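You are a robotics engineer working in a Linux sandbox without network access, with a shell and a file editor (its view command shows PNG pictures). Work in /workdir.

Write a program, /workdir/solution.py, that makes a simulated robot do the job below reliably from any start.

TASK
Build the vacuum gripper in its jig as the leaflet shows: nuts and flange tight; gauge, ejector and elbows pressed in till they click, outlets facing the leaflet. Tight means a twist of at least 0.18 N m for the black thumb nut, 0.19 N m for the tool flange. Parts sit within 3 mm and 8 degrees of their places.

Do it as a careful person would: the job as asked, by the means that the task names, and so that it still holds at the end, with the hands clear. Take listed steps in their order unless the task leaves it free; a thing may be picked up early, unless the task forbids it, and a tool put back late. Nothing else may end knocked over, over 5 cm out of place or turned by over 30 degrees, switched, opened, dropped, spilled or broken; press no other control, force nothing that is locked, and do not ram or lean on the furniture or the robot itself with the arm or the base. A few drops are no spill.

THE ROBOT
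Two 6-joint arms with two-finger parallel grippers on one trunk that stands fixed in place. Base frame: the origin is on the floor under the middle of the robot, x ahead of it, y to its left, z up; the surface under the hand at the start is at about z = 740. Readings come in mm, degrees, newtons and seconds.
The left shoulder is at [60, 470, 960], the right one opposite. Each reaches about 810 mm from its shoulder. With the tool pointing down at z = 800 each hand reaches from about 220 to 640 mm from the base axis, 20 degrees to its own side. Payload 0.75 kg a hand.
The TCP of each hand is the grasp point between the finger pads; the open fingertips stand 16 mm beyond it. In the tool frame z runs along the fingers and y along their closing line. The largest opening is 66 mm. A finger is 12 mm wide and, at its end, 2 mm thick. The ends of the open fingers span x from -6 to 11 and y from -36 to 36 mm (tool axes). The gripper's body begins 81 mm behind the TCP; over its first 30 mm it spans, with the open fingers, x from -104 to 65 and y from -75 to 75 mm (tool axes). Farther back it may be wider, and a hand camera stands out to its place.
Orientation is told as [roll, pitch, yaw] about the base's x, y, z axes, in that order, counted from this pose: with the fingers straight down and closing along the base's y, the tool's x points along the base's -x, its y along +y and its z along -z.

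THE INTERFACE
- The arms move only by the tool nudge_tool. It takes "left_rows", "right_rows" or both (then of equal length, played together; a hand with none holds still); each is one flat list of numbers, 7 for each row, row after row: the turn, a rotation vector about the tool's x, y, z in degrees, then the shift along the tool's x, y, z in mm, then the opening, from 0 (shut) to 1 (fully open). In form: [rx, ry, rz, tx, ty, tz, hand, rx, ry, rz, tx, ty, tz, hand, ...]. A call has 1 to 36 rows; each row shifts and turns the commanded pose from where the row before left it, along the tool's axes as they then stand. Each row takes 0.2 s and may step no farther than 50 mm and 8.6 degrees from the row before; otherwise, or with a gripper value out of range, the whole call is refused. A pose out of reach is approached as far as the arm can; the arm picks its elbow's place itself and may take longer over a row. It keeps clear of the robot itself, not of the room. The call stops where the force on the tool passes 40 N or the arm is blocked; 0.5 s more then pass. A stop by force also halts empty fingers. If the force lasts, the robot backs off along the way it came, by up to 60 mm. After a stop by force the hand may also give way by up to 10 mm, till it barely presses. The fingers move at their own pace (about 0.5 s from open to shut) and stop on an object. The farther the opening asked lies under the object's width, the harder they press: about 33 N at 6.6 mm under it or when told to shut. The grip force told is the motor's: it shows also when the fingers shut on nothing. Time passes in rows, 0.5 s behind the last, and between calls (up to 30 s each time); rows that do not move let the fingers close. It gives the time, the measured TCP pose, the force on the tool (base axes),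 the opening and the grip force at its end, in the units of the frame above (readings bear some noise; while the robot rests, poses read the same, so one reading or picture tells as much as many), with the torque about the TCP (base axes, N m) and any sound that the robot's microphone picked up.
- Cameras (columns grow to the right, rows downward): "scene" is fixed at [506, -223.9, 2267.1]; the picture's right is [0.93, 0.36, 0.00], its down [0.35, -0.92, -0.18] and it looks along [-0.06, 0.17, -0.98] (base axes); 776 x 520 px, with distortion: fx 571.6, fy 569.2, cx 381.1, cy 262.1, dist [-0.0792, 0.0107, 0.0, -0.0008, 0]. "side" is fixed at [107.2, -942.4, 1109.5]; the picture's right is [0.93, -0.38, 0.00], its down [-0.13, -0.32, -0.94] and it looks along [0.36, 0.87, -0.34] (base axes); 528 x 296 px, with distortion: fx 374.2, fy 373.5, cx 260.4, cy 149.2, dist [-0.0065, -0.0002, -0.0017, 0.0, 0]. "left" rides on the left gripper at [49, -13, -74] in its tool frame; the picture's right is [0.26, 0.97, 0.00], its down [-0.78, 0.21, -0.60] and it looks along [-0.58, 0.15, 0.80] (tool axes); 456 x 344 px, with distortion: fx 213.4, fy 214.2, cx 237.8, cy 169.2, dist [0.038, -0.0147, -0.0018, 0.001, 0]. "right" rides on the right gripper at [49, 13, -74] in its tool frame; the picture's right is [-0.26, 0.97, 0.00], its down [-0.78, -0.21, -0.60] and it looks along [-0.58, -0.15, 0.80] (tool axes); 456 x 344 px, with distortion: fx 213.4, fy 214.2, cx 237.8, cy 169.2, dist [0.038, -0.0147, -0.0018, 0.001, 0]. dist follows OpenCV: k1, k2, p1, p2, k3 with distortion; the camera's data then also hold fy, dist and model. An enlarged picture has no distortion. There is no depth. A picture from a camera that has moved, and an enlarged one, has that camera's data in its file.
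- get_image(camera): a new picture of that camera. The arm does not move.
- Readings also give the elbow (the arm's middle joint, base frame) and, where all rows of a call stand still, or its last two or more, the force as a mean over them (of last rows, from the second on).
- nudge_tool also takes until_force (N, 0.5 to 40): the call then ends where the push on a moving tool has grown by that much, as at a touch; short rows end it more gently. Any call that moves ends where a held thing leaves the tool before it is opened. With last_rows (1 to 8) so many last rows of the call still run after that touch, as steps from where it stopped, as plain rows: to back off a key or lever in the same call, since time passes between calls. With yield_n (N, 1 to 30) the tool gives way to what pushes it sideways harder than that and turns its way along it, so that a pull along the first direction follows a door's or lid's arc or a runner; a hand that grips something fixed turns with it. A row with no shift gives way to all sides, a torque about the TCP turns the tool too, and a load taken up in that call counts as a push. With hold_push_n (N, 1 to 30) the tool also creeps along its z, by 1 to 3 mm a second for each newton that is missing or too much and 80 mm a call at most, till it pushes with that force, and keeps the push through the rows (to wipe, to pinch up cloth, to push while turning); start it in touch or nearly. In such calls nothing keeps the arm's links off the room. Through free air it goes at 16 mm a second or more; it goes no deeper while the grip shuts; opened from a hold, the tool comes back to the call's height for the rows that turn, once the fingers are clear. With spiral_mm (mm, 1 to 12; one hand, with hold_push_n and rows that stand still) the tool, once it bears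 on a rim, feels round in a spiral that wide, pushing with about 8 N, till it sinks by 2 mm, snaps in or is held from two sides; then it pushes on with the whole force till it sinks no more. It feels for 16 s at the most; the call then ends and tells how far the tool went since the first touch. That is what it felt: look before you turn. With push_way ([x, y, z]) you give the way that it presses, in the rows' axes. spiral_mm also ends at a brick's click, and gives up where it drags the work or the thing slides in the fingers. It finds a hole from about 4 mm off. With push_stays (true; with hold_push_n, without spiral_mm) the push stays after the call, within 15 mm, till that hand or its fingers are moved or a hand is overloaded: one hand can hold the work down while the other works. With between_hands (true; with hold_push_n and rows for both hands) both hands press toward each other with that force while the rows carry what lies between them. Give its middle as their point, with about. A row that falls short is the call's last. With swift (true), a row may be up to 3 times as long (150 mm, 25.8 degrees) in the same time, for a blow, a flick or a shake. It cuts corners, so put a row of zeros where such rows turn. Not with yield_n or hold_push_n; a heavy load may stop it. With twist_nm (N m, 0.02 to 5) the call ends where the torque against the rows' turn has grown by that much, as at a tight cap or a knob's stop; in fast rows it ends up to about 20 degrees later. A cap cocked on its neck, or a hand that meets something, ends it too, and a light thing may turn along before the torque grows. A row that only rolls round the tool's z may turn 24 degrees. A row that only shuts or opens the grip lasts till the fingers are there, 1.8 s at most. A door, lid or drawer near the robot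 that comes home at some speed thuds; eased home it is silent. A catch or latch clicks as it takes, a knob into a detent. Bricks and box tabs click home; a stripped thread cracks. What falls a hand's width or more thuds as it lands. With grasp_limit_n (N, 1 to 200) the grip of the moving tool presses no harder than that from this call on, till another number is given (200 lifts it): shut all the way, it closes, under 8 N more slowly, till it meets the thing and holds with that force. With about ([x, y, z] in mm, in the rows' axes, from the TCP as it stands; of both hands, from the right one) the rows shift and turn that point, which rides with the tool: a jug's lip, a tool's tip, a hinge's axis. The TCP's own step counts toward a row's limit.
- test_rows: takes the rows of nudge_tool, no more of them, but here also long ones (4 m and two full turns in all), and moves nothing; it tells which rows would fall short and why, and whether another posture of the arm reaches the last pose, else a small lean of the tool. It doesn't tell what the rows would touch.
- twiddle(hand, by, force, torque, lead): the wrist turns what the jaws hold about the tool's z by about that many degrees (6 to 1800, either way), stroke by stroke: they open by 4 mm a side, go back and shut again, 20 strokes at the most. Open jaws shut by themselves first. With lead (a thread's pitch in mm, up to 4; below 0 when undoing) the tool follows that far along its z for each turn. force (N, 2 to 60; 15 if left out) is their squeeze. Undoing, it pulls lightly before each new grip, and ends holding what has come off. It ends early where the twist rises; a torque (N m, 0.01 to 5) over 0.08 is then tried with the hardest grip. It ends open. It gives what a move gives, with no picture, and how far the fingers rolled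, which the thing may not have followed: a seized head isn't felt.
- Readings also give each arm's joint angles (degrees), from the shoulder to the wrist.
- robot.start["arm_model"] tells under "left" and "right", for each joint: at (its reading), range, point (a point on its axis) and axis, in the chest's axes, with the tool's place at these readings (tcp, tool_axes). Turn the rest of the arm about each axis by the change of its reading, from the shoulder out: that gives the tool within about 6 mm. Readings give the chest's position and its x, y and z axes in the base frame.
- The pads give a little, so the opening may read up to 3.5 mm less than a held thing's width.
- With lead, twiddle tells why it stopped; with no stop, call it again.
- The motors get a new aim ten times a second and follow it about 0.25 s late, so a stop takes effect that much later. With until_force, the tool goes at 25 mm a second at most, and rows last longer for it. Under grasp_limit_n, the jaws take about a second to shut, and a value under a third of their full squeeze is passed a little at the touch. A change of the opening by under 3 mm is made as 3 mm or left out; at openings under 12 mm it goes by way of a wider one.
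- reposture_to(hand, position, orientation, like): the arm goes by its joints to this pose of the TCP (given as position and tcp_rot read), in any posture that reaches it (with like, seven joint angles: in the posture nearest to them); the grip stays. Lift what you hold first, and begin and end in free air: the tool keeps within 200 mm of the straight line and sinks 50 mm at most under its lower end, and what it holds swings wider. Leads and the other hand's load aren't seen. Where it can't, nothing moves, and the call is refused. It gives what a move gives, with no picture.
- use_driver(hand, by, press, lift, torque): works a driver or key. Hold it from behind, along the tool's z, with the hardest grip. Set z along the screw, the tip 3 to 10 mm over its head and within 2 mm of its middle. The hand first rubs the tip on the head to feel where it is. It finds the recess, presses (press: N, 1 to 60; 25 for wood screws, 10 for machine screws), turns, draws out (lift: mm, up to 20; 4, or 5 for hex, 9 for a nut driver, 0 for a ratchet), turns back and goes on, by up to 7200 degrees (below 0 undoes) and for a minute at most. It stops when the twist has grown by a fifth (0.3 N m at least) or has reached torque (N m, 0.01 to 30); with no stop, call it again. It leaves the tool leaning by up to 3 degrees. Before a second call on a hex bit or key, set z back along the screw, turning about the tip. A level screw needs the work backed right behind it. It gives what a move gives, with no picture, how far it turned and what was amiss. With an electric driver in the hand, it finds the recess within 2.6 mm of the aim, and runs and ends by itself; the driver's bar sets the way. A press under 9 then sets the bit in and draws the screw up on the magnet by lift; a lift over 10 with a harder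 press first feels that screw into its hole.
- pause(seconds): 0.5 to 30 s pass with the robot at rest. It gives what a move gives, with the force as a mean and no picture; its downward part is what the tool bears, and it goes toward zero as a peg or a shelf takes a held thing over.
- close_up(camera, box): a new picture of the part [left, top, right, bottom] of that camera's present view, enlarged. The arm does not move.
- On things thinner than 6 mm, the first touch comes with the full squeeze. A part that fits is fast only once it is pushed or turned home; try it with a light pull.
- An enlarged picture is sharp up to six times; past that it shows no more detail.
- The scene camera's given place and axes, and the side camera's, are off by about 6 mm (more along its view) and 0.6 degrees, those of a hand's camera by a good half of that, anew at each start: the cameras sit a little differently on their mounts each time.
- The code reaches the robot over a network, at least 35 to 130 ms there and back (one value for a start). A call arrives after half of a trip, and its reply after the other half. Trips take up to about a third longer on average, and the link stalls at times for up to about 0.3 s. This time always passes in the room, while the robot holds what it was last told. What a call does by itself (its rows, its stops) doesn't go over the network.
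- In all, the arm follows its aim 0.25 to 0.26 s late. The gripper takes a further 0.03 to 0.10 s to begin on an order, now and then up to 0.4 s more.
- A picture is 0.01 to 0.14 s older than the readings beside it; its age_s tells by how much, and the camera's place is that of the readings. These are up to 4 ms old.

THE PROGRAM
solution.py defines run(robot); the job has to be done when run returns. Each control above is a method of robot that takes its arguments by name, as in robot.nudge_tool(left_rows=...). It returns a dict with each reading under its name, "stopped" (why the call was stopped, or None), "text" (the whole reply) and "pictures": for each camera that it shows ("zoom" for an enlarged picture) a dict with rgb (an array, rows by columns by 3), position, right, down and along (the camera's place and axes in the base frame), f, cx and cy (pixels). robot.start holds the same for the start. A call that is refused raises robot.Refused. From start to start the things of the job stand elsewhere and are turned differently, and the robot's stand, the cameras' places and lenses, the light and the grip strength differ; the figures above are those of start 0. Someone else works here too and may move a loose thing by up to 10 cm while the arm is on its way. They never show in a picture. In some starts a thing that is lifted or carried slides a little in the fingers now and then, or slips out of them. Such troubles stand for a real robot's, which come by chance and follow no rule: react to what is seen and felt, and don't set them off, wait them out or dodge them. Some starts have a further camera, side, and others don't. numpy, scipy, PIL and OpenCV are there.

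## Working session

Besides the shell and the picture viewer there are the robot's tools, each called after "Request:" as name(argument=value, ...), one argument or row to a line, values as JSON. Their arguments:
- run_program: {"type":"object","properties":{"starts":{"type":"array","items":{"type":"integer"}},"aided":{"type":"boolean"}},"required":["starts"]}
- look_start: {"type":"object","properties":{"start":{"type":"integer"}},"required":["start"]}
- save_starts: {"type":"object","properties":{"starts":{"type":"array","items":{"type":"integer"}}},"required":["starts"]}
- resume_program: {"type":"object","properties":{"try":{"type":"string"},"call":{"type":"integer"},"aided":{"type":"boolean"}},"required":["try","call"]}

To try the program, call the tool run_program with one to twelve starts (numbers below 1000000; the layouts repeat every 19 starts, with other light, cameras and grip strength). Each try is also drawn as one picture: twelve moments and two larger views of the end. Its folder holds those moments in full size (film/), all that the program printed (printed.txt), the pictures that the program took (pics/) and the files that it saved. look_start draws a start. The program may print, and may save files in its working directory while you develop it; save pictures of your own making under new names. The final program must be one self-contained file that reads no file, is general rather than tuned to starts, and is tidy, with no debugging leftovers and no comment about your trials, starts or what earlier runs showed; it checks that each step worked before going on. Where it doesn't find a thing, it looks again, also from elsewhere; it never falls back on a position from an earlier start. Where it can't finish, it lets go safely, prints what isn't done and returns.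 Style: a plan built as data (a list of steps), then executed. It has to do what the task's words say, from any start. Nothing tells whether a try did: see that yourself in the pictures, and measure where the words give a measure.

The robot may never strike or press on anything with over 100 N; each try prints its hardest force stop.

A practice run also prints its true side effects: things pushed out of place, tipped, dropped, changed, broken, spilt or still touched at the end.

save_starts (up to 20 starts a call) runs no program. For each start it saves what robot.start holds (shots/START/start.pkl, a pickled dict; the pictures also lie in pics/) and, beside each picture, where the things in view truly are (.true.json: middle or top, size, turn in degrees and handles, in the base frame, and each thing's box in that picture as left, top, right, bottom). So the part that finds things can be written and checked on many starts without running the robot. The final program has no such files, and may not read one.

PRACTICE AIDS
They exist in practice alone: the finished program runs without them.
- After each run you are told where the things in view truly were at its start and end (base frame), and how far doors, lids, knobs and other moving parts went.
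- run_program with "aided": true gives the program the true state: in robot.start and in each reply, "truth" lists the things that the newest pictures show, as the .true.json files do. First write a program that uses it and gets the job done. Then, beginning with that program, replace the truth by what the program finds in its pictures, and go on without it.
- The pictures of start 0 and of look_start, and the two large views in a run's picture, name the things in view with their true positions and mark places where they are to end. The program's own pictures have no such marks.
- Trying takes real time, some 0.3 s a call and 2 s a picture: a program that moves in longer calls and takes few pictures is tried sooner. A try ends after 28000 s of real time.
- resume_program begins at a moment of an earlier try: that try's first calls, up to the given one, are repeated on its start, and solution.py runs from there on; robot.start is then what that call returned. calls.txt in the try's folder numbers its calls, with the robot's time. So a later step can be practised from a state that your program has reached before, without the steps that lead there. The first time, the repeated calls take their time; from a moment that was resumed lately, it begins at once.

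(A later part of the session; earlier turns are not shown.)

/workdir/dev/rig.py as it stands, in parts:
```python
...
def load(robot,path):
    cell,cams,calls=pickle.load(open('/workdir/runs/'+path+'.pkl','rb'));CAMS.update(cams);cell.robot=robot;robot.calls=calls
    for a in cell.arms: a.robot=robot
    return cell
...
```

```bash
cd /workdir; cat src/e_arm.py
```

```text
# ---------------------------------------------------------------------------- the arms

UPPER_ARM, FOREARM, TOOL = 305.8, 300.0, 200.0
PLAY = np.array([0.28, 0.8, 0.25, 0.08, 0.05, 0.2])
SAG = np.array([0.0, 0.5, 0.3, 0.0, 0.3, 0.0])
OPEN = 66.0


def forward(q):
    """The tool's pose from the shoulder; q may be a stack of joint angles."""
    q = np.moveaxis(q, -1, 0)
    return (turn('z', q[0]) @ turn('y', q[1]) @ shift(z=UPPER_ARM) @ turn('y', q[2]) @ shift(z=FOREARM)
            @ turn('z', q[3]) @ turn('y', q[4]) @ turn('z', q[5]) @ shift(z=TOOL))


def backward(T):
    """The joint angles for a pose from the shoulder. Out of reach, the elbow angle is negative."""
    x, y, z = np.moveaxis(T[..., :3, 3] - TOOL * T[..., :3, 2], -1, 0)
    cosine = (x * x + y * y + z * z - UPPER_ARM ** 2 - FOREARM ** 2) / (2 * UPPER_ARM * FOREARM)
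    elbow = np.arccos(np.clip(cosine, -1, 1))
    shoulder = np.arctan2(np.hypot(x, y), z) - np.arctan2(FOREARM * np.sin(elbow), UPPER_ARM + FOREARM * np.cos(elbow))
    swing, shoulder, elbow = np.degrees([np.arctan2(y, x), shoulder, elbow])
    M = turn('y', -shoulder - elbow) @ turn('z', -swing) @ T
    wrist = np.degrees([np.arctan2(M[..., 1, 2], M[..., 0, 2]), np.arccos(np.clip(M[..., 2, 2], -1, 1)),
                        np.arctan2(M[..., 2, 1], -M[..., 2, 0])])
    return np.stack([swing, shoulder, np.where(cosine > 1, -90.0, elbow), *wrist], -1)


def strain(q):
    """Zero for an easy posture, growing toward the joints' limits and infinite beyond them."""
    low, high = np.array([-100, -60, 17, -115, 14, -165]), np.array([100, 80, 150, 115, 121, 165])
    room = np.minimum(q - low, high - q)
    cost = (np.clip(1 - room / np.array([15, 5, 28, 40, 18, 30]), 0, 1) ** 2).sum(-1)
    return np.where(room.min(-1) < 0, np.inf, cost)


class Arm:
    """One arm. Its joints have offsets, found by calibration, and play, taken up by leading the command."""

    def __init__(self, robot, side):
        self.robot, self.side, self.sign = robot, side, 1 if side == 'left' else -1
        self.shoulder = np.add(robot.start['arm_model'][side]['point'][1], robot.start['chest position']) - BENCH
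        self.read(robot.start)
        self.lens = View.of(robot.start['pictures'][side])
        self.errors, self.sightings = np.zeros(17), []
        self.told_mount = inverse(self.hand) @ self.lens.T
        self.bench_colour = np.array(BEIGE)
        self.lead, self.opening = np.zeros(6), OPEN
        self.load = None

    def read(self, reply):
        self.reply = reply
        rotation = Rotation.from_euler('xyz', reply[f'{self.side}_tcp_rot'], degrees=True).as_matrix()
        self.q = backward(pose(rotation, reply[f'{self.side}_position'] - BENCH - self.shoulder) @ DOWN)
        self.width, self.force, self.moment = (reply[f'{self.side}_{name}'] for name in ('width', 'force', 'moment'))
        return reply

    def place_of(self, q, errors=None):
        """Where the hand truly is at these joint readings."""
        errors = self.errors if errors is None else errors
        return shift(*self.shoulder + errors[6:9]) @ forward(q + errors[:6] + self.droop(q, errors))

    def joints_for(self, T):
        q = backward(shift(*-self.shoulder - self.errors[6:9]) @ T) - self.errors[:6]
        return q - self.droop(q, self.errors)

    @staticmethod
    def droop(q, errors):
        """The bend of shoulder and elbow under the arm's own weight."""
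        upper, fore = np.sin(np.radians(q[..., 1])), np.sin(np.radians(q[..., 1] + q[..., 2]))
        return np.stack([0 * upper, errors[15] * (upper + 0.6 * fore), errors[16] * fore, *[0 * upper] * 3], -1)

    @property
    def hand(self):
        return self.place_of(self.q)

    @property
    def mount(self):
        return self.told_mount @ from_twist(self.errors[9:15])

    # ------------------------------------------------------------------------ moving

    def rows_for(self, commands, opening):
        poses = forward(np.array(commands) - SAG)
        steps = [to_twist(step) for step in inverse(poses[:-1]) @ poses[1:]]
        return [float(value) for step in steps for value in (*step[3:], *step[:3], np.clip(opening / OPEN, 0, 1))]

    def follow(self, path, opening=None, free=True, **options):
        """Plays a list of joint readings, one to a row. Unless free, what the hand falls short of stays as a push."""
        self.opening = self.opening if opening is None else opening
        for first in range(0, len(path), 36):
            at, lead, way = self.q, self.lead, np.zeros(6)
            commands = [at + lead]
            for q in path[first:first + 36]:
                moving = abs(q - at) > 0.03
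                way = np.where(moving, np.sign(q - at), way)
                lead = np.where(moving, way * np.maximum(way * lead, 0.7 * PLAY), lead)
                at = np.where(moving, q, at)
                commands.append(q + lead)
            before = self.q
            self.read(self.robot.nudge_tool(**{f'{self.side}_rows': self.rows_for(commands, self.opening)}, **options))
            self.lead = commands[-1] - self.q
            if free or self.reply['stopped']:
                went = (way != 0) & (abs(self.q - before) > 0.15)
                self.lead = np.where(went, way * PLAY, np.clip(self.lead, -2 * PLAY, 2 * PLAY))
            if self.reply['stopped']:
                break
        return self.reply

    def spaced(self, start, goal, pace=32.0):
        """Rows for a move by the joints."""
        trail = forward(np.linspace(start, goal, 9))
        steps = np.array([to_twist(step) for step in inverse(trail[:-1]) @ trail[1:]])
        count = 8 * max(norm(steps[:, :3]).max() / pace, norm(steps[:, 3:]).max() / 5.5)
        return list(np.linspace(start, goal, int(count) + 2)[1:])

    def straight(self, goal, pace=12.0, start=None):
        """Rows for a straight move of the hand."""
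        start = self.hand if start is None else start
        step = to_twist(inverse(start) @ goal)
        count = int(max(norm(step[:3]) / pace, norm(step[3:]) / 5.0)) + 1
        path = self.joints_for(np.array([between(start, goal, (k + 1) / count) for k in range(count)]))
        if path[:, 2].min() < 4:
            raise Trouble('out of reach')
        return list(path)

    def miss(self, goal, point):
        hand = self.hand
        return np.r_[carry(goal, point) - carry(hand, point), to_twist(goal @ inverse(hand))[3:]]

    def correction(self, goal, point, weights):
        """Joint readings that bring a point of the hand to its goal, sparing joints that would have to reverse."""
        hand = self.hand
        nudged = self.place_of(self.q + 0.1 * np.eye(6))
        slopes = np.array([np.r_[carry(T, point) - carry(hand, point), to_twist(T @ inverse(hand))[3:]]
                           for T in nudged]).T / 0.1
        slopes, wanted = slopes * weights[:, None], self.miss(goal, point) * weights
        damping = np.full(6, 0.02)
        for _ in range(3):
            change = np.linalg.solve(slopes.T @ slopes + np.diag(damping), slopes.T @ wanted)
            slack = np.maximum(0.7 * PLAY - np.sign(change) * self.lead, 0)
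            damping = np.maximum(damping, 0.05 * slack / (abs(change) + 0.02) * (slopes ** 2).sum(0) * (slack > abs(change)))
        return self.q + change

    def settle(self, goal, point=TIP, across=0.8, along=1.5, angle=1.2, tries=5):
        """Corrects until the point is within these bounds of its goal; tells whether it got there."""
        weights = 1 / np.array([across, across, along, angle, angle, angle])
        for attempt in range(tries + 1):
            miss = self.miss(goal, point) * weights
            if max(norm(miss[:2]), abs(miss[2]), norm(miss[3:])) < 1:
                return True
            if attempt < tries:
                self.follow(self.spaced(self.q, self.q + 0.8 * (self.correction(goal, point, weights) - self.q), 12.0))
        return False

    def lower(self, goal, point, pace=1.5, push=9.0):
        """Lowers a point of the hand step by step, steering it over its goal, till it is there or bears that push.

        Gives the height that is left.
        """
        weights, lag = 1 / np.array([0.5, 0.5, 1.0, 1.5, 1.5, 1.5]), 0.0
        height = -self.miss(goal, point)[2]
        while height > 0.4 and not self.reply['stopped'] and lag < (3 if self.force[2] > push else 8 + push):
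            step = min(pace, height + 0.5)
            aim = shift(z=height - step) @ between(shift(z=-height) @ self.hand, goal, 0.7)
            self.follow(self.spaced(self.q, self.correction(aim, point, weights), 12.0), free=lag < 1.5)
            before, height = height, -self.miss(goal, point)[2]
            lag = max(0.0, lag + step - (before - height))
        return height

    def grip(self, opening, **options):
        self.follow([self.q], opening, free=False, **options)

    # ------------------------------------------------------------------------ keeping clear

    @staticmethod
    def balls(hands, width, load=None):
        balls = gripper_balls(round(width))
        if load is not None:
            points = carry(load.T, load.shape.skin)
            balls = np.vstack([balls, np.c_[points, np.ones(len(points))]])
        centres = np.concatenate([carry(T, balls[:, :3]) for T in hands])
        return centres, np.tile(balls[:, 3], len(hands))

    def room(self, hands, width, things, load=None, limit=60.0):
        centres, radii = self.balls(hands, width, load)
        return clearance(centres, radii, things, min(limit, (centres[:, 2] - radii).min()))

    def raised(self, q, height, radius=590.0):
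        """The posture with the hand at that height at least and the wrist drawn in to that distance at most."""
        T = self.place_of(q)
        T[2, 3] = max(T[2, 3], height)
        wrist = T[:3, 3] - TOOL * T[:3, 2] - self.shoulder
        span = np.sqrt(max(radius ** 2 - wrist[2] ** 2, 1e4))
        T[:2, 3] -= wrist[:2] * max(0.0, 1 - span / norm(wrist[:2]))
        return self.joints_for(T)

    def travel(self, goal, things, opening=None):
        """Goes to a posture through free air, by the lowest way that keeps well clear."""
        width = max(self.width, opening or 0)
        ends = self.room(self.place_of(np.array([self.q, goal])), width, things, self.load)
        routes = [[goal]] + [[self.raised(self.q, *way), self.raised(goal, *way), goal]
                             for way in ((150, 590), (200, 590), (250, 580), (280, 480), (320, 420))]
        best = -np.inf, None
        for route in routes:
            legs = list(zip([self.q] + route, route))
            trail = np.array([q for a, b in legs for q in self.spaced(a, b, 14.0)])
            hands = self.place_of(trail)
            apart = np.minimum(norm(hands[:, :3, 3] - self.hand[:3, 3]), norm(hands[:, :3, 3] - hands[-1, :3, 3]))
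            needs = np.minimum(min(ends, 25.0) - 4 + 0.25 * apart, 30.0).round(-1).clip(min(ends, 25.0) - 4)
            spare = min(self.room(hands[needs == need], width, things, self.load) - need for need in set(needs))
            best = max(best, (spare, legs), key=lambda item: item[0])
            if spare >= 0:
                break
        if best[0] < -8:
            raise Trouble('no clear way')
        if self.follow([q for a, b in best[1] for q in self.spaced(a, b)], opening)['stopped']:
            raise Trouble('stopped on the way')

    def tucked(self, swing):
        T = shift(*self.shoulder[:2]) @ turn('z', swing) @ shift(360, 0, 280) @ DOWN
        return self.joints_for(T)

    def park(self, things):
        """Swings the arm out to its side, clear of the other arm and of the scene camera's view."""
        if self.sign * self.q[0] < 80:
            self.travel(self.tucked(self.q[0]), things)
            self.follow(self.spaced(self.q, self.tucked(88 * self.sign), 42.0))

    def wake(self):
        if self.sign * self.q[0] > 40:
            self.follow(self.spaced(self.q, self.tucked(10 * self.sign), 42.0))

    # ------------------------------------------------------------------------ seeing

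    def look(self, things, points=None):
        """A picture of the hand camera, enlarged round the points if any, placed by the calibration."""
        if points is None:
            picture = self.robot.get_image(camera=self.side)['pictures'][self.side]
        else:
            self.lens.T = self.hand @ self.mount
            pixels, size = self.lens.project(points).reshape(-1, 2), self.lens.size
            half = np.clip((np.ptp(pixels, axis=0) / size).max() * 0.55 + 0.03, 0.17, 0.5) * size
            middle = np.clip((pixels.min(0) + pixels.max(0)) / 2, half, size - half)
            window = [float(value) for value in (*(middle - half), *(middle + half))]
            picture = self.robot.close_up(camera=self.side, box=window)['pictures']['zoom']
        view = View.of(picture)
        view.T, view.q, view.width = self.hand @ self.mount, self.q, self.width
        pixels = np.stack(np.meshgrid(*(np.linspace(5, n - 5, 30) for n in view.size)), -1).reshape(-1, 2)
        spots = view.on_plane(pixels)
        bare = cast(view.eye, view.rays(pixels), things)[2] < 0
        bare &= (abs(spots[:, 0] - 520) < 270) & (abs(spots[:, 1]) < 620)
        if bare.sum() > 25:
            colours = view.sample(pixels[bare], view.rgb)
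            self.bench_colour = np.median(colours[colours.sum(1) >= np.percentile(colours.sum(1), 35)], 0)
        view.balance(self.bench_colour)
        return view

    # ------------------------------------------------------------------------ calibrating

    def viewpoints(self, jig, things, count):
        """Postures, as different as can be, from which the hand camera sees much of the jig."""
        random = np.random.default_rng(0).uniform(-1, 1, (6, 1500))
        aims = jig.T[:3, 3] + [-70, 110 * self.sign, 200] + random[:3].T * [130, 230, 45]
        hands = turn('z', 95 * random[3] - 40 * self.sign) @ turn('y', 28 * random[4]) @ turn('x', 25 * random[5]) @ DOWN
        hands[:, :3, 3] = aims
        marks = carry(jig.T, [(0, y, 20) for y in range(-180, 181, 30)])
        choices = []
        for hand, q in zip(hands, self.joints_for(hands)):
            self.lens.T = hand @ self.mount
            pixels = self.lens.project(marks)
            seen = self.lens.holds(pixels, 25) & (pixels[:, 1] < 110 + 1.4 * np.maximum(70 - abs(pixels[:, 0] - 240), 0))
            if seen.sum() >= 6 and strain(q) < 0.7 and hand[0, 3] > 270 and self.room([hand], OPEN, things, limit=70) >= 60:
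                choices.append((seen.sum() * self.lens.scale(marks[seen].mean(0)), q))
        if len(choices) < count:
            raise Trouble('no view of the jig')
        pool = np.array([q for _, q in sorted(choices, key=lambda item: -item[0])])
        chosen = [pool[0]]
        while len(chosen) < count:
            apart = norm((pool[:, None] - chosen) / [12, 20, 25, 25, 25, 60]).min(1)
            chosen.append(pool[apart.argmax()])
        ordered = [chosen.pop(0)]
        while chosen:
            ordered.append(chosen.pop(int(norm(np.array(chosen) - ordered[-1]).argmin())))
        return ordered

    def sight(self, view, jig, things):
        """Adds the camera's pose as the jig shows it, and fits the arm's errors to all such sightings."""
        unsure = len(self.sightings) < 3
        view.T = self.place_of(view.q) @ self.mount
        others = things + [fingers(self.place_of(view.q), view.width)]
        fits = []
        for roll in (0, -3, 3, -6, 6) if unsure else (0,):
            guess = jig.at(view.T @ turn('z', roll) @ inverse(view.T) @ jig.T)
            fit = track([view], guess, others, (15, 15, 15, 5, 5, 3), view.T, search=60 if unsure else 25, reach=7)
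            fits.append(track([view], jig.at(fit.T), others, (9, 9, 9, 3, 3, 3), view.T, reach=3))
        fit = max(fits, key=lambda fit: fit.share * fit.count)
        if fit.share > 0.55 and fit.count > 60:
            self.learn(view.q, jig.T @ inverse(fit.T) @ view.T, fit, 0.3, 0.05)
        return fit

    def sight_fingers(self, views):
        """Adds the camera's place on the hand as the fingertips show it."""
        hand, width = self.hand, views[0].width
        for view in views:
            view.T = hand @ self.mount
        fit = track(views, fingers(hand, width, 0, 1), [fingers(hand, width, 1)], (3, 3, 3, 0.4, 0.4, 0.4), views[0].T, reach=4)
        if fit.share > 0.5:
            self.learn(None, inverse(fit.T) @ views[0].T, fit, 0.15, 0.1)
        return fit

    def learn(self, q, seen, fit, blur, turn_blur):
        """Fits the arm's errors to all sightings: joint offsets, shoulder place, camera mount and droop."""
        covariance = inverse(fit.information + 1e-4 * np.eye(6)) + np.diag([blur] * 3 + [turn_blur] * 3) ** 2
        self.sightings.append((q, seen, np.linalg.cholesky(inverse(covariance)).T))
        usual = np.array([2.5] * 6 + [12, 12, 6] + [4, 4, 6, 0.45, 0.45, 0.45] + [0.4, 0.4])

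        def misfit(errors):
            mount = self.told_mount @ from_twist(errors[9:15])
            return np.concatenate([root @ to_twist(inverse(mount if q is None else self.place_of(q, errors) @ mount) @ seen)
                                   for q, seen, root in self.sightings] + [errors / usual])

        result = least_squares(misfit, self.errors, loss='soft_l1', f_scale=2.0, x_scale=usual)
        self.errors, self.residuals = result.x, result.fun[:-len(usual)].reshape(-1, 6)
```

```bash
cd /workdir; cat src/f_planner.py src/g_cell.py
```

```text
# ---------------------------------------------------------------------------- grasps and regrasps

@dataclass(eq=False)
class Grasp:
    """The hand's pose in a part's frame, the part's width between the fingers and a cost for a poor hold."""
    hand: np.ndarray
    width: float
    cost: float = 0.0

    @property
    def opening(self):
        return min(self.width + 14, OPEN)


def fan(centre, heading_, width, depth, leans, cost=0.0, frame=np.eye(4)):
    """Grasps from above, leaning about one closing line, whose fingertips pass the centre by depth."""
    line = frame @ shift(*centre) @ turn('z', heading_)
    return [Grasp(line @ turn('y', lean) @ DOWN @ shift(*[0, 0, depth] - TIP), width, cost) for lean in leans]


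def both_ways(centre, heading_, *rest, **named):
    return fan(centre, heading_, *rest, **named) + fan(centre, heading_ + 180, *rest, **named)


def lying(side, height, pitch=0.0):
    return shift(z=height) @ turn('x', side * 90 + pitch)


@dataclass
class Kind:
    """How a kind of part is gripped, how many turns about its axis leave it alike and how it rests on the bench."""
    grasps: list
    fold: int
    rests: list


LEANS = (0, -12, 12, -22, 22, -33, 33, -45, 45, -56, 56)
SIDEWAYS = (-90, -70, -56, -48, -40, 40, 48, 56, 70, 90)
KINDS = {
    'plunger': Kind([g for way in range(0, 90, 15) for g in fan((0, 0, 72), way, 10, 3, LEANS)], 4, [np.eye(4)]),
    'spring': Kind(fan((0, 0, 18), 0, 20.6, 3, LEANS), 24, [np.eye(4)]),
    'nut': Kind(fan((-2, 0, 8.5), 0, 27.5, 2, LEANS[:1]) + fan((0, 0, 9), 0, 27.5, 2, LEANS[1:]), 24, [np.eye(4)]),
    'flange': Kind(fan((-2, 0, 45), 0, 50, 3, LEANS[:1]) + fan((0, 0, 46), 0, 50, 3, LEANS[1:]), 24, [np.eye(4)]),
    'gauge': Kind(fan((0, 0, 36), 0, 40, 3, LEANS), 24, [np.eye(4)]),
    'ejector': Kind(both_ways((0, 0, 28), 0, 20, 4, LEANS) + both_ways((11, 0, 28), 90, 58, 3, SIDEWAYS, 0.3)
                    + [g for side in (-1, 1) for g in both_ways((-11, side * 26, 0), 0, 28, 3, LEANS[:9], 0.3, turn('x', side * 90))],
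                    1, [lying(side, 10) @ shift(-8, 0, -24) for side in (-1, 1)]),
    'elbow': Kind(both_ways((0, 0, 27), 0, 18, 3, LEANS) + both_ways((8.5, 0, 29), 90, 35, 2, SIDEWAYS, 0.3)
                  + [g for side in (-1, 1) for g in both_ways((16, side * 29, 0), 0, 15, 2, LEANS[:9], 0.5, turn('x', side * 90))]
                  + [g for side in (-1, 1) for g in both_ways((0, side * 15, 0), 90, 18, 2, LEANS[:9], 0.5, turn('x', side * 90))],
                  1, [lying(side, 9) @ shift(-5, 0, -24) for side in (-1, 1)]),
    'bar': Kind(both_ways((0, 0, 8), 90, 40, 3, LEANS), 1, [np.eye(4)]),
}
HOVER, HOP_COST = 55.0, 2.5


@dataclass
class Hop:
    """One carry: an arm takes the part, as it is at start, by a grasp and sets it down at end."""
    arm: Arm
    grasp: Grasp
    start: np.ndarray
    end: np.ndarray
    last: bool


class Stations:
    """The cost of holding a part at each of some places, for each of its like turns, each grasp and each arm.

    Collisions are only looked for where a route would use a hold.
    """

    def __init__(self, kind, places, arms, things, rises=(45.0,), sweep=0.0):
        self.grasps, self.things, self.rises = kind.grasps, things, rises
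        self.poses = np.array(places)[:, None] @ turn('z', np.arange(kind.fold) * 360 / kind.fold)
        hands = self.poses[:, :, None] @ np.array([grasp.hand for grasp in self.grasps])
        self.costs = np.full(hands.shape[:3] + (len(arms),), np.inf)
        self.checked = np.zeros(self.costs.shape, bool)
        openings = np.array([grasp.opening for grasp in self.grasps])
        usable = (hands[..., 2, 2] < -0.45) & (carry_z(hands, TIP) - abs(hands[..., 2, 1]) * openings / 2 > 3)
        lean = np.degrees(np.arccos(np.clip(-hands[..., 2, 2], -1, 1)))
        basic = 0.5 * (lean / 45) ** 2 + 3 * hands[..., 2, 1] ** 2 + [grasp.cost for grasp in self.grasps]
        hands, poses = hands[usable], np.broadcast_to(self.poses[:, :, None], hands.shape)[usable]
        tests = [hands, hands @ shift(z=-HOVER), shift(z=max(rises)) @ hands]
        if sweep:
            tests += [poses @ turn('z', angle) @ inverse(poses) @ hands for angle in (-sweep, sweep)]
            basic += 1.5 * (lean > 4)
        for index, arm in enumerate(arms):
            self.costs[..., index][usable] = basic[usable] + np.max([strain(arm.joints_for(T)) for T in tests], 0)
        self.arms, self.least = arms, self.costs.min(1)

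    def confirm(self, place, grasp, arm):
        """Tells whether the cheapest hold of this sort keeps its cost; gives the part's pose for it as well."""
        turn_ = self.costs[place, :, grasp, arm].argmin()
        entry, T = (place, turn_, grasp), self.poses[place, turn_]
        if self.checked[entry].all():
            return True, T
        hand, opening = T @ self.grasps[grasp].hand, self.grasps[grasp].opening
        hands = [hand @ shift(z=-back) for back in (0, 12, 30, HOVER)] + [shift(z=up) @ hand for up in (15, *self.rises)]
        centres, radii = Arm.balls(hands, opening)
        gap = min(clearance(centres, radii, self.things, 10.0), 2 * (centres[:, 2] - radii).min() + 3)
        extra = np.inf if gap < 1.5 else 1.5 * (1 - gap / 10) ** 2
        self.checked[entry], self.costs[entry] = True, self.costs[entry] + extra
        self.least[place] = self.costs[place].min(0)
        return extra == 0, T


def carry_z(poses, point):
    return poses[..., 2, :3] @ point + poses[..., 2, 3]


def cheapest_route(start, relays, goal, most):
    """The cheapest list of (stations, place, grasp, arm), two for each carry, with its cost."""
    holding = start.least[0]
    trail = [(holding, None)]
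    for _ in range(most - 1):
        arriving = (relays.least + holding).reshape(len(relays.least), -1)
        leaving = relays.least + arriving.min(1)[:, None, None] + HOP_COST
        holding = leaving.min(0)
        trail.append((holding, (leaving.argmin(0), arriving.argmin(1))))
    totals = np.array([goal.least + holding for holding, _ in trail])
    hops, place, *hold = np.unravel_index(totals.argmin(), totals.shape)
    route = [(goal, place, *hold)]
    for _, (places, holds) in trail[hops:0:-1]:
        place = places[tuple(hold)]
        route.append((relays, place, *hold))
        hold = np.unravel_index(holds[place], holding.shape)
        route.append((relays, place, *hold))
    return [(start, 0, *hold)] + route[::-1], totals.min()


def find_route(start, relays, goal, most):
    """The cheapest route that is free of collisions, as a list of hops, with its cost."""
    while True:
        route, cost = cheapest_route(start, relays, goal, most)
        if cost == np.inf:
            return [], cost
        results = [stations.confirm(*hold) for stations, *hold in route]
        if all(kept for kept, _ in results):
            return [Hop(start.arms[route[k][3]], start.grasps[route[k][2]], results[k][1], results[k + 1][1], k + 2 == len(route))
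                    for k in range(0, len(route), 2)], cost
# ---------------------------------------------------------------------------- handling parts

class Cell:
    """The two arms and what is known about the things on the bench."""

    def __init__(self, robot):
        self.robot = robot
        self.arms = [Arm(robot, 'left'), Arm(robot, 'right')]
        self.things = []

    def besides(self, *things):
        return [thing for thing in self.things if thing not in things]

    def clear_view(self):
        for arm in self.arms:
            arm.park(self.things)

    def use(self, arm):
        for other in self.arms:
            if other is not arm:
                other.park(self.things)
        arm.wake()

    def calibrate(self, arm):
        self.use(arm)
        views = []
        for q in arm.viewpoints(self.jig, self.things, 10):
            arm.travel(q, self.things, OPEN)
            views.append(arm.look(self.scenery(arm)))
            arm.sight(views[-1], self.jig, self.besides(self.jig))
        arm.sight_fingers(views)

    def scenery(self, arm, *without):
        held = [arm.load.at(arm.hand @ arm.load.T)] if arm.load else []
        return [*self.besides(*without), *held, fingers(arm.hand, arm.width)]

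    def measure(self, arm, thing, spread, search=0.0):
        """Measures a thing on the bench with the hand camera."""
        view = arm.look(self.scenery(arm), carry(thing.T, thing.shape.corners) + [[[-search]], [[search]]] * np.array([1, 1, 0]))
        fit = track([view], thing, self.scenery(arm, thing), spread, search=search)
        thing.T = fit.T
        return fit

    def inspect(self, arm):
        """Measures the part in the fingers."""
        part = arm.load.at(arm.hand @ arm.load.T)
        view = arm.look(self.scenery(arm), carry(part.T, part.shape.corners))
        fit = track([view], part, [*self.things, fingers(arm.hand, arm.width)], (3, 0.7, 2, 3, 6, 3), arm.hand @ shift(*TIP), reach=4)
        arm.load.T = inverse(arm.hand) @ fit.T
        return fit

    def free_places(self, part):
        """Poses in which the part can rest on the bench, well apart from everything."""
        kind, others = KINDS[part.kind], self.besides(part)
        reach = 25 if part.kind == 'bar' else norm(part.shape.corners[:, :2]).max() + 15
        spots = np.array([(x, y, 0.0) for x in range(250, 620, 35) for y in range(-400, 401, 50)])
        spots = [spot for spot in spots if clearance(spot[None] + [0, 0, 6], np.array([reach]), others) > 18]
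        yaws = range(0, 360, 30) if kind.fold == 1 else (0, 30, 60) if kind.fold == 4 else (0,)
        places = [shift(*spot) @ turn('z', yaw) @ rest for spot in spots for yaw in yaws for rest in kind.rests]
        if part.kind == 'bar':
            skin = part.shape.skin
            places = [T for T in places if clearance(carry(T, skin), np.zeros(len(skin)), others, 20) > 15]
        return places

    def route(self, part, goal, rises=(45.0,), sweep=0.0):
        """The hops that bring a part to its goal."""
        kind, others = KINDS[part.kind], self.besides(part)
        start = Stations(kind, [part.T], self.arms, others)
        end = Stations(kind, [goal], self.arms, others, rises, sweep)
        hops, cost = find_route(start, None, end, 1)
        if cost > HOP_COST + 0.3:
            hops, cost = find_route(start, Stations(kind, self.free_places(part), self.arms, others), end, 3)
        return hops, cost

    def pick(self, arm, part, grasp):
        self.use(arm)
        arm.travel(arm.joints_for(part.T @ grasp.hand @ shift(z=-55)), self.things, grasp.opening)
        self.measure(arm, part, (8, 8, 0.5, 0.3, 0.3, 8), search=15)
        goal = part.T @ grasp.hand
        arm.follow(arm.straight(shift(z=8) @ goal @ shift(z=-8)))
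        arm.settle(shift(z=8) @ goal @ shift(z=-8), along=3)
        arm.follow(arm.straight(shift(z=5) @ goal, 6))
        arm.lower(goal, TIP, 2.5)
        arm.settle(goal, across=1.2)
        arm.grip(0)
        held = inverse(arm.hand) @ part.T
        arm.load = part.at(shift(y=-(held @ grasp.hand)[1, 3]) @ held)
        self.things.remove(part)
        arm.follow(arm.straight(shift(z=40) @ arm.hand))
        return self.inspect(arm)

    def bring(self, arm, goal, entry):
        """Carries the held part to just over the height, above its goal, at which it enters its place."""
        arm.travel(arm.joints_for(shift(z=entry + 25) @ goal @ inverse(arm.load.T)), self.things)
        self.inspect(arm)
        point, hand = arm.load.T[:3, 3], goal @ inverse(arm.load.T)
        arm.follow(arm.straight(shift(z=entry + 12) @ hand))
        arm.settle(shift(z=entry + 12) @ hand, point, across=1.0, along=4)
        return hand, point

    def release(self, arm, opening):
        part = arm.load.at(arm.hand @ arm.load.T)
        arm.grip(opening)
        arm.load = None
        self.things.append(part)
        arm.follow(arm.straight(arm.hand @ shift(z=-HOVER)))
        return part

    def stroke_range(self, arm, grasp, seat):
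        """The yaws, from first to last, of the longest clockwise stroke that the arm can give a part at this seat."""
        yaws = np.arange(-360, 361, 5.0)
        hands = shift(*seat[:3, 3]) @ turn('z', yaws) @ grasp.hand
        postures = arm.joints_for(shift(z=12) @ hands)
        good = (strain(postures) < 1.0) & (strain(arm.joints_for(hands)) < 1.0)
        things = [thing for thing in self.things if thing.kind == 'leaflet' or norm(thing.T[:2, 3] - seat[:2, 3]) > 10]
        for k in np.flatnonzero(good):
            good[k] = arm.room(hands[k:k + 1], grasp.opening, things, limit=5.0) > 1.5
        best, first = (0, 0), 0
        for k in range(len(yaws)):
            if not good[k] or (k and abs(postures[k] - postures[k - 1]).max() > 25):
                first = k + 1
            best = max(best, (k - first, first))
        return yaws[best[1] + best[0]], yaws[best[1]]

    def screw(self, arm, grasp, seat, height, yaws):
        """Screws the held part, which is that high over its seat, home and tight, stroke by stroke."""
        centre = carry(inverse(grasp.hand), [0, 0, carry(grasp.hand, TIP)[2]])
        hand_at = lambda yaw, rise: shift(*seat[:3, 3] + rise * UP) @ turn('z', yaw) @ grasp.hand
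        yaw_now = lambda near: near + wrap(heading((arm.hand @ inverse(grasp.hand))[:, 0]) - near)
        upright = grasp.hand[2, 2] < -0.999
        twist = lambda: -np.dot(arm.moment, arm.hand[:3, 2]) / -grasp.hand[2, 2]

        def swing(start, end, rises, **options):
            steps = np.linspace(0, 1, int(abs(end - start) / (7.5 if upright else 5.0)) + 2)
            if upright:
                return arm.follow([arm.q + [0, 0, 0, 0, 0, (start - end) * s] for s in steps[1:]], free=False, **options)
            path = arm.joints_for(np.array([hand_at(start + (end - start) * s, rises(s)) for s in steps[1:]]))
            return arm.follow(list(path), **options)

        first, last = yaws
        total = 0.0
        while total < 3300:
            yaw = start = yaw_now(first)
            while yaw > last + 6:
                rise = max(height - (total + start - yaw) * PITCH / 360, 0)
                stopped = swing(yaw, last, lambda s: rise, twist_nm=0.12)['stopped']
                yaw = yaw_now(yaw if stopped is None else (yaw + last) / 2) if stopped else yaw_now(last)
                LOG_('stroke', round(total + start - yaw), 'twist %.2f' % twist(), arm.miss(hand_at(yaw, rise), centre))
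                for _ in range(8 if stopped else 0):
                    swing(yaw, yaw - 3, lambda s: rise)
                    yaw = yaw_now(yaw)
                    LOG_('   small %.1f twist %.2f' % (yaw, twist()), arm.miss(hand_at(yaw, rise), centre))
                    if twist() > 0.4:
                        return total + start - yaw
            total += start - yaw
            rise = max(height - total * PITCH / 360, 0)
            arm.grip(grasp.opening)
            swing(yaw, first, lambda s: rise + 6 * min(4 * s, 1))
            if not upright:
                arm.lower(hand_at(first, rise + 0.5), centre, 3.0)
            arm.settle(hand_at(first, rise), centre, across=1.0, along=1.7, angle=2.0)
            arm.grip(0)
            LOG_('   regrip w %.1f' % arm.width, arm.miss(hand_at(first, rise), centre))
        return total


PITCH = 1.5
LOG_ = print
```

```bash
cd /workdir; cat dev/rig.py dev/off.py dev/dv.py; cat solution.py
```

```text
"""dev harness: logging robot proxy, overlays of every track(), checkpoints."""
import dv, traceback, os
from off import *
LOG=open('out.txt','w');SHEET=[]
def log(*a): print(*a,file=LOG,flush=True)
class Proxy:
    def __init__(s,robot): s._r=robot;s.start=robot.start;s.Refused=robot.Refused;s.calls=0;s.t=0
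    def __getattr__(s,n):
        f=getattr(s._r,n)
        def g(**k):
            r=f(**k);s.calls+=1;s.t=r.get('t',s.t);s.last=r
            extra=[l for l in r['text'].splitlines() if not l.startswith(('t:','left_','right_','chest','left joints','right joints'))] if n not in('get_image','close_up') else []
            if extra: log('    [%d %s]'%(s.calls,n),' | '.join(extra)[:400])
            return r
        return g
_track=dv.track;REC=[True]
def rtrack(views,thing,others,*a,**k):
    f=_track(views,thing,others,*a,**k)
    if REC[0] and thing.kind not in('jig','fingers'):
        t=thing.at(f.T);d=to_twist(shift(*-thing.middle)@f.T@inverse(thing.T)@shift(*thing.middle))
        log('  #%d track %s share %.2f n %d moved'%(len(SHEET),thing.kind,f.share,f.count),d.round(1))
        SHEET.append(label(show(views[0],[t],others,k=300/456),'%d %s %.2f'%(len(SHEET),thing.kind,f.share)))
    return f
dv.track=rtrack
def snap(robot,cam,P=None,r=60,txt=''):
    if P is None: im=robot.get_image(camera=cam)['pictures'][cam]['rgb']
    else:
        v=View.of(robot.start['pictures'][cam]) if cam in robot.start['pictures'] else CAMS[cam];c=v.project(P);h=r*v.scale(np.array(P))*np.array([1.33,1])
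        im=robot.close_up(camera=cam,box=[float(x) for x in (*(c-h),*(c+h))])['pictures']['zoom']['rgb']
    SHEET.append(label(cv2.resize(im,(300,226),interpolation=cv2.INTER_AREA),'%d %s %s'%(len(SHEET),cam,txt)))
CAMS={}
def save(cell,name):
    rb=cell.robot;cell.robot=None
    for a in cell.arms: a.robot=None
    pickle.dump((cell,{c:View.of(rb.start['pictures'][c]) for c in ('scene','side') if c in rb.start['pictures']} or CAMS,rb.calls),open(name+'.pkl','wb'));cell.robot=rb
    for a in cell.arms: a.robot=rb
    log('== saved',name,'at call',rb.calls)
def load(robot,path):
    cell,cams,calls=pickle.load(open('/workdir/runs/'+path+'.pkl','rb'));CAMS.update(cams);cell.robot=robot;robot.calls=calls
    for a in cell.arms: a.robot=robot
    return cell
def guarded(f):
    def run(robot):
        try: f(Proxy(robot))
        except Exception: log(traceback.format_exc());print('EXC')
        if SHEET:
            for i in range(0,len(SHEET),30): grid(SHEET[i:i+30],5,'sheet%d.png'%(i//30))
    return run
def setup(robot,s):
    cell=Cell(robot);cell.clear_view();v=scan(robot);REC[0]=False
    cell.jig=find_large(v,'jig',(-3,0,3),[])[0];cell.things=[cell.jig]
    cell.things.append(find_large(v,'holder',range(-12,13,4),cell.things)[0])
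    off=None
    for t in sorted(truth(s),key=lambda t:t['name']!='vacuum bar'):
        k=t['name'].split()[-1];c=np.array(t['centre'])-BENCH
        if k=='ejector': continue
        th=Thing(k,SHAPES[k],shift(*c[:2])@turn('z',t['yaw']+(90 if k=='bar' else 0)))
        if off is not None: th.T=shift(*off)@th.T
        th.T=_track([v],th,cell.things,(20,20,.01,.01,.01,3),search=25 if off is None else 12).T
        if off is None: off=th.T[:2,3]-c[:2];cell.bar=th
        cell.things.append(th)
    cell.scan=v
    for a in cell.arms: cell.calibrate(a);log(a.side,len(a.sightings),a.errors)
    REC[0]=True;return cell
def near(cell,kind,x,y): return min([t for t in cell.things if t.kind==kind],key=lambda t:norm(t.middle[:2]-[x,y]))
def down_grasp(part,z,width,depth,yaw,lean=0):
    """hand yaw/lean given in the world"""
    R=(inverse(part.T)@turn('z',yaw)@turn('y',-lean)@DOWN)[:3,:3]
    return grasp_at(np.array([0,0,z]),R[:,1],R[:,2],width,depth)
def st(a,txt=''):
    r=a.reply;s=a.side;log('  %s t%.0f tip'%(txt,r['t']),carry(a.hand,TIP).round(1),'w %.1f g %.0f F'%(a.width,r[s+'_grip_force']),r[s+'_force'],'M',r[s+'_moment'])
from dv import *
import json
def tiles(s):
    f=glob.glob('/workdir/runs/00[67]_start%d/log.pkl'%s)[0]
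    return [View.of(e[2]) for e in pickle.load(open(f,'rb')) if e[0]=='zoom']
def truth(s):
    return json.load(open('/workdir/shots/%d/pics/000_scene.true.json'%(s%19)))['things']
class Rb: pass
def unpack(d,colour=None):
    v=View.__new__(View);v.__dict__.update(d);v.tones=None
    if colour is None and 'gain' in d: colour=np.array(BEIGE)/d['gain']
    if colour is not None: v.balance(colour)
    return v
def load_cal(path):
    D=pickle.load(open(path+'/data.pkl','rb'));rb=Rb();rb.start=D['start'];D['rb']=rb
    v=unpack(D['scan']);m=v.project([(x,y,0) for x in range(280,680,10) for y in range(-560,560,10)]);v.balance(np.median(v.sample(m,v.rgb),0));D['scan']=v
    D['known']=[Thing(k,SHAPES[k],T) for k,T in D['known']]
    for s in ('left','right'):
        c=D[s+'_colour'];D[s]=[(unpack(a,c),b and unpack(b,c)) for a,b in D[s]]
    return D
def mosaics():
    for s,(rgb,eye,kn) in pickle.load(open('/tmp/mos.pkl','rb')).items():
        v=overhead(eye,rgb);m=v.project([(x,y,0) for x in range(280,680,10) for y in range(-560,560,10)]);v.bench=np.median(v.sample(m,v.rgb),0);v.balance(v.bench)
        yield s,v,[Thing(k,SHAPES[k],T) for k,T in kn]
import sys, glob, pickle, time
sys.path.insert(0,'/workdir/dev')
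for _f in sorted(glob.glob('/workdir/src/*.py')): exec(compile(open(_f).read(),_f,'exec'))
from plt import grid, panel
np.set_printoptions(precision=2,suppress=True,linewidth=200)
def show(view,things,others=(),k=1.,crop=None,dots=True):
    im=view.rgb
    x0=y0=0
    if crop is not None:
        c=view.project(crop[0]);r=crop[1]*view.scale(np.array(crop[0]));x0,y0=c-r;k=crop[2]/(2*r)
        im=cv2.warpAffine(im,np.array([[k,0,(.5-x0)*k-.5],[0,k,(.5-y0)*k-.5]]),(crop[2],crop[2]),flags=cv2.INTER_CUBIC)
    else: im=cv2.resize(im,None,fx=k,fy=k,interpolation=cv2.INTER_CUBIC if k>=1 else cv2.INTER_AREA)
    im=np.ascontiguousarray(im)
    for t in things:
        line=outline(view,t,[o for o in list(things)+list(others) if o is not t])
        if not len(line.points): continue
        off,ok=match_edges(view,line,2.)
        for (u,v),g in zip(line.pixels,ok&(abs(off)<1.2)):
            cv2.circle(im,(int(round(((u-x0+.5)*k-.5)*4)),int(round(((v-y0+.5)*k-.5)*4))),3,(0,255,0) if g else (255,0,0),-1,cv2.LINE_AA,2)
    return im
def label(im,t):
    im=np.ascontiguousarray(im);cv2.putText(im,t,(3,13),0,.42,(0,0,0),3);cv2.putText(im,t,(3,13),0,.42,(255,255,0),1);return im
import sys; sys.path.insert(0,'/workdir/dev')
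from rig import *
dv.LOG_=log
@guarded
def run(robot):
    cell=load(robot,'022_start0/n1');B=cell.bar.T;a=cell.arms[1]
    cell.things.append(a.load.at(B@shift(0,-135,20)));a.load=None
    def fasten(p,seat,a,g,entry,h0):
        p.T=shift(*p.T[:3,3])@turn('z',-30*a.sign);cell.pick(a,p,g);log('  in hand',to_twist(g.hand@a.load.T))
        yaws=cell.stroke_range(a,g,seat);log('yaws',yaws);goal=shift(*seat[:3,3])@turn('z',yaws[0])
        H,pt=cell.bring(a,goal,entry);left=a.lower(H,pt,2.);st(a,'lowered %.1f'%left);snap(robot,'side',seat[:3,3],30)
        a.load=None;tot=cell.screw(a,g,seat,left+.5,yaws);log('total',tot);a.grip(g.opening);a.follow(a.straight(a.hand@shift(z=-55)))
        p.T=seat;cell.things.append(p);cell.measure(a,p,(2,2,4,1,1,5),4);snap(robot,'side',seat[:3,3],30)
    G=KINDS['nut'].grasps
    fasten(near(cell,'nut',238,-98),B@shift(0,-45,20),cell.arms[1],G[4] if G[4].hand[0,2]>0 else G[3],17,9)
    fasten(near(cell,'flange',238,-98),B@shift(0,0,8),cell.arms[0],KINDS['flange'].grasps[0],12,9)
    save(cell,'f1')
```

View /workdir/start0/pics/000_side.png

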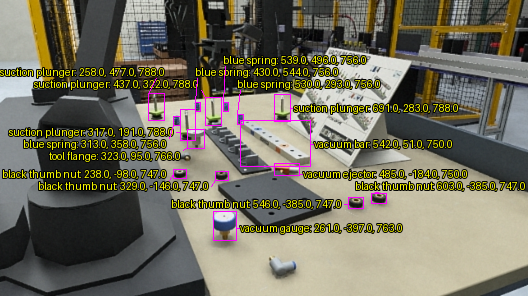

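View /workdir/start0/pics/000_scene.png

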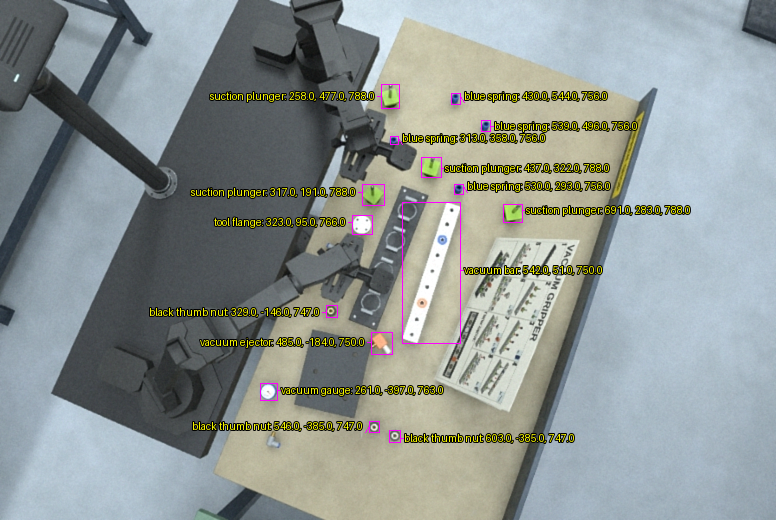

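```bash
cd /workdir; ls /tmp/*.png /tmp/*.pkl | head -80; ls runs; cat shots/0/pics/000_scene.true.json | head -60; python3 -c "
import pickle
d=pickle.load(open('shots/0/start.pkl','rb'));print(d.keys());print(d['arm_model']['right'])"
```

```text
/tmp/cal1.pkl
/tmp/cal2.pkl
/tmp/fing.pkl
/tmp/m.png
/tmp/m2.png
/tmp/m3.png
/tmp/mos.pkl
/tmp/mos0.png
/tmp/mos1.png
/tmp/mos10.png
/tmp/mos11.png
/tmp/mos12.png
/tmp/mos13.png
/tmp/mos14.png
/tmp/mos15.png
/tmp/mos16.png
/tmp/mos17.png
/tmp/mos18.png
/tmp/mos2.png
/tmp/mos3.png
/tmp/mos4.png
/tmp/mos5.png
/tmp/mos6.png
/tmp/mos7.png
/tmp/mos8.png
/tmp/mos9.png
002_start0
003_start0
004_start0
005_start0
006_start19
006_start20
006_start21
006_start22
006_start23
006_start24
006_start25
006_start26
006_start27
006_start28
007_start29
007_start30
007_start31
007_start32
007_start33
007_start34
007_start35
007_start36
007_start37
008_start0
009_start0
009_start20
010_start0
010_start21
010_start43
010_start66
011_start0
012_start0
013_start0
014_start0
015_start0
016_start0
017_start0
018_start0
019_start0
020_start0
021_start0
022_start0
023_start0
{"time_s": 0.0, "things": [{"name": "suction plunger", "centre": [691.0, 283.0, 788.0], "size": [44.0, 44.0, 97.0], "yaw": -151.0, "tilt": 0, "foot_top_z": [740.0, 837.0], "box": [503, 204, 522, 222]}, {"name": "blue spring", "centre": [530.0, 293.0, 756.0], "size": [21.0, 21.0, 32.0], "yaw": -170.0, "tilt": 0, "foot_top_z": [740.0, 772.0], "box": [454, 184, 463, 194]}, {"name": "suction plunger", "centre": [437.0, 322.0, 788.0], "size": [44.0, 44.0, 97.0], "yaw": 93.0, "tilt": 0, "foot_top_z": [740.0, 837.0], "box": [421, 157, 441, 177]}, {"name": "blue spring", "centre": [430.0, 544.0, 756.0], "size": [21.0, 21.0, 32.0], "yaw": 105.0, "tilt": 0, "foot_top_z": [740.0, 772.0], "box":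 [451, 93, 460, 104]}, {"name": "suction plunger", "centre": [317.0, 191.0, 788.0], "size": [44.0, 44.0, 97.0], "yaw": 164.0, "tilt": 0, "foot_top_z": [740.0, 837.0], "box": [362, 184, 384, 205]}, {"name": "blue spring", "centre": [313.0, 358.0, 756.0], "size": [21.0, 21.0, 32.0], "yaw": 104.0, "tilt": 0, "foot_top_z": [740.0, 772.0], "box": [390, 136, 398, 144]}, {"name": "suction plunger", "centre": [258.0, 477.0, 788.0], "size": [44.0, 44.0, 97.0], "yaw": -143.0, "tilt": 0, "foot_top_z": [740.0, 837.0], "box": [381, 84, 399, 108]}, {"name": "blue spring", "centre": [539.0, 496.0, 756.0], "size": [21.0, 21.0, 32.0], "yaw": -169.0, "tilt": 0, "foot_top_z": [740.0, 772.0], "box": [481, 120, 490, 131]}, {"name": "vacuum bar", "centre": [542.0, 51.0, 750.0], "size": [390.0, 40.0, 20.0], "yaw": -87.0, "tilt": 0, "foot_top_z": [740.0, 760.0], "box": [402, 202, 460, 343]}, {"name": "black thumb nut", "centre": [603.0, -385.0, 747.0], "size": [28.0, 28.0, 14.0], "yaw": -18.0, "tilt": 0, "foot_top_z": [740.0, 754.0], "box": [389, 430, 400, 442]}, {"name": "black thumb nut", "centre": [546.0, -385.0, 747.0], "size": [28.0, 28.0, 14.0], "yaw": -170.0, "tilt": 0, "foot_top_z": [740.0, 754.0], "box": [369, 421, 379, 432]}, {"name": "black thumb nut", "centre": [238.0, -98.0, 747.0], "size": [28.0, 28.0, 14.0], "yaw": -14.0, "tilt": 0, "foot_top_z": [740.0, 754.0]}, {"name": "black thumb nut", "centre": [329.0, -146.0, 747.0], "size": [28.0, 28.0, 14.0], "yaw": 163.0, "tilt": 0, "foot_top_z": [740.0, 754.0], "box": [326, 305, 337, 317]}, {"name": "tool flange", "centre": [323.0, 95.0, 766.0], "size": [50.0, 50.0, 52.0], "yaw": 61.0, "tilt": 0, "foot_top_z": [740.0, 792.0], "box": [352, 215, 372, 234]}, {"name": "vacuum gauge", "centre": [261.0, -397.0, 763.0], "size": [40.0, 40.0, 46.0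], "yaw": 18.0, "tilt": 0, "foot_top_z": [740.0, 786.0], "box": [260, 383, 277, 400]}, {"name": "vacuum ejector", "centre": [485.0, -184.0, 750.0], "size": [20.0, 58.0, 40.0], "yaw": -41.0, "tilt": 90, "foot_top_z": [740.0, 760.0], "box": [371, 332, 392, 354]}]}dict_keys(['stopped', 'text', 't', 'left_position', 'left_tcp_rot', 'left_force', 'left_moment', 'left_width', 'left_grip_force', 'left_joint angles', 'left_elbow', 'right_position', 'right_tcp_rot', 'right_force', 'right_moment', 'right_width', 'right_grip_force', 'right_joint angles', 'right_elbow', 'chest position', 'chest axes', 'pictures', 'arm_model'])
{'at': [54.85, 30.21, 0.0, 65.83, 0.08, 85.34, 54.41], 'range': [[-175.0, 175.0], [-104.0, 70.0], [0.0, 0.0], [2.0, 178.0], [-175.0, 175.0], [-105.0, 126.0], [-175.0, 175.0]], 'point': [[60.0, -470.0, -48.1], [60.0, -470.0, 0.0], [60.0, -470.0, 0.0], [176.5, -304.5, 229.3], [291.0, -141.9, 208.3], [348.3, -60.6, 197.8], [346.7, -62.5, 93.0]], 'axis': [[0.0, 0.0, 1.0], [-0.8177, 0.5757, 0.0], [0.0, 0.0, 0.0], [-0.8177, 0.5757, 0.0], [0.5725, 0.8132, -0.1052], [-0.8176, 0.5758, 0.0014], [-0.015, -0.0189, -0.9997]], 'slides': [False, False, False, False, False, False, False], 'tcp': [345.3, -64.3, -1.9], 'tool_axes': [[-0.9999, -0.0067, 0.0144], [-0.0069, 0.9998, -0.0188], [-0.0142, -0.0189, -0.9997]]}
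```

```bash
cd /workdir; head -30 runs/023_start0/out.txt | cut -c1-420; tail -30 runs/023_start0/calls.txt | cut -c1-200; grep -rh "test_rows" runs/*/out.txt runs/*/printed.txt | head -5
```

```text
    [508 nudge_tool] right hand out of reach, approached as far as the arm can: row 12 (row 12: the arm would meet the robot's body; short by 4.0 mm and 0.0 degrees)
  #0 track nut share 0.73 n 317 moved [ 1.2  1.7  0.6  0.  -0.2 -4.6]
    [510 nudge_tool] right hand out of reach, approached as far as the arm can: row 2 (row 2: the arm would meet the robot's body; short by 11.0 mm and 1.0 degrees)
    [511 nudge_tool] right hand out of reach, approached as far as the arm can: row 1 (row 1: the arm would meet the robot's body; short by 10.0 mm and 1.0 degrees)
    [512 nudge_tool] right hand out of reach, approached as far as the arm can: row 1 (row 1: the arm would meet the robot's body; short by 9.0 mm and 1.0 degrees)
    [513 nudge_tool] right hand out of reach, approached as far as the arm can: row 1 (row 1: the arm would meet the robot's body; short by 10.0 mm and 1.0 degrees)
    [514 nudge_tool] right hand out of reach, approached as far as the arm can: row 1 (row 1: the arm would meet the robot's body; short by 9.0 mm and 1.0 degrees)
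    [515 nudge_tool] right hand out of reach, approached as far as the arm can: row 1 (row 1: the arm would meet the robot's body; short by 10.0 mm and 1.0 degrees)
    [516 nudge_tool] right hand out of reach, approached as far as the arm can: row 1 (row 1: the arm would meet the robot's body; short by 6.0 mm and 0.0 degrees)
    [530 nudge_tool] right hand out of reach, approached as far as the arm can: row 1 (row 1: the arm would meet the robot's body; short by 9.0 mm and 0.0 degrees)
    [531 nudge_tool] right hand out of reach, approached as far as the arm can: row 1 (row 1: the arm would meet the robot's body; short by 9.0 mm and 0.0 degrees)
    [532 nudge_tool] right hand out of reach, approached as far as the arm can: row 1 (row 1: the arm would meet the robot's body; short by 9.0 mm and 0.0 degrees)
    [533 nudge_tool] right hand out of reach, approached as far as the arm can: row 1 (row 1: the arm would meet the robot's body; short by 9.0 mm and 0.0 degrees)
    [534 nudge_tool] right hand out of reach, approached as far as the arm can: row 1 (row 1: the arm would meet the robot's body; short by 9.0 mm and 0.0 degrees)
  #1 track nut share 0.02 n 332 moved [-0.6 -0.7 -0.  -0.9  0.7 -0.1]
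  in hand [ -1.25  -0.35 -31.87  -0.39   0.42   0.25]
yaws (np.float64(135.0), np.float64(-30.0))
  #2 track nut share 0.22 n 323 moved [ 1.4 -1.1 -0.2  0.6 -0.3 -3.9]
Traceback (most recent call last):
  File "/workdir/dev/rig.py", line 44, in run
    try: f(Proxy(robot))
         ~^^^^^^^^^^^^^^
  File "solution.py", line 15, in run
    fasten(near(cell,'nut',238,-98),B@shift(0,-45,20),cell.arms[1],G[4] if G[4].hand[0,2]>0 else G[3],17,9)
    ~~~~~~^^^^^^^^^^^^^^^^^^^^^^^^^^^^^^^^^^^^^^^^^^^^^^^^^^^^^^^^^^^^^^^^^^^^^^^^^^^^^^^^^^^^^^^^^^^^^^^^^
  File "solution.py", line 11, in fasten
    H,pt=cell.bring(a,goal,entry);left=a.lower(H,pt,2.);st(a,'lowered %.1f'%left);snap(robot,'side',seat[:3,3],30)
         ~~~~~~~~~~^^^^^^^^^^^^^^
  File "/workdir/src/g_cell.py", line 97, in bring
    arm.follow(arm.straight(shift(z=entry + 12) @ hand))
511 649.7 s nudge_tool
512 650.5 s nudge_tool
513 651.3 s nudge_tool
514 652.0 s nudge_tool
515 652.8 s nudge_tool
516 653.6 s nudge_tool
517 654.6 s nudge_tool
518 655.6 s nudge_tool
519 656.4 s nudge_tool
520 657.2 s nudge_tool
521 657.9 s nudge_tool
522 658.9 s nudge_tool
523 659.7 s nudge_tool
524 660.5 s nudge_tool
525 661.2 s nudge_tool
526 662.0 s nudge_tool
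527 662.8 s nudge_tool
528 663.6 s nudge_tool
529 664.3 s nudge_tool
530 665.1 s nudge_tool
531 665.9 s nudge_tool
532 666.6 s nudge_tool
533 667.5 s nudge_tool
534 668.2 s nudge_tool
535 669.2 s nudge_tool
536 670.6 s nudge_tool
537 670.7 s close_up
538 678.6 s nudge_tool
539 680.0 s nudge_tool
540 680.0 s close_up
```

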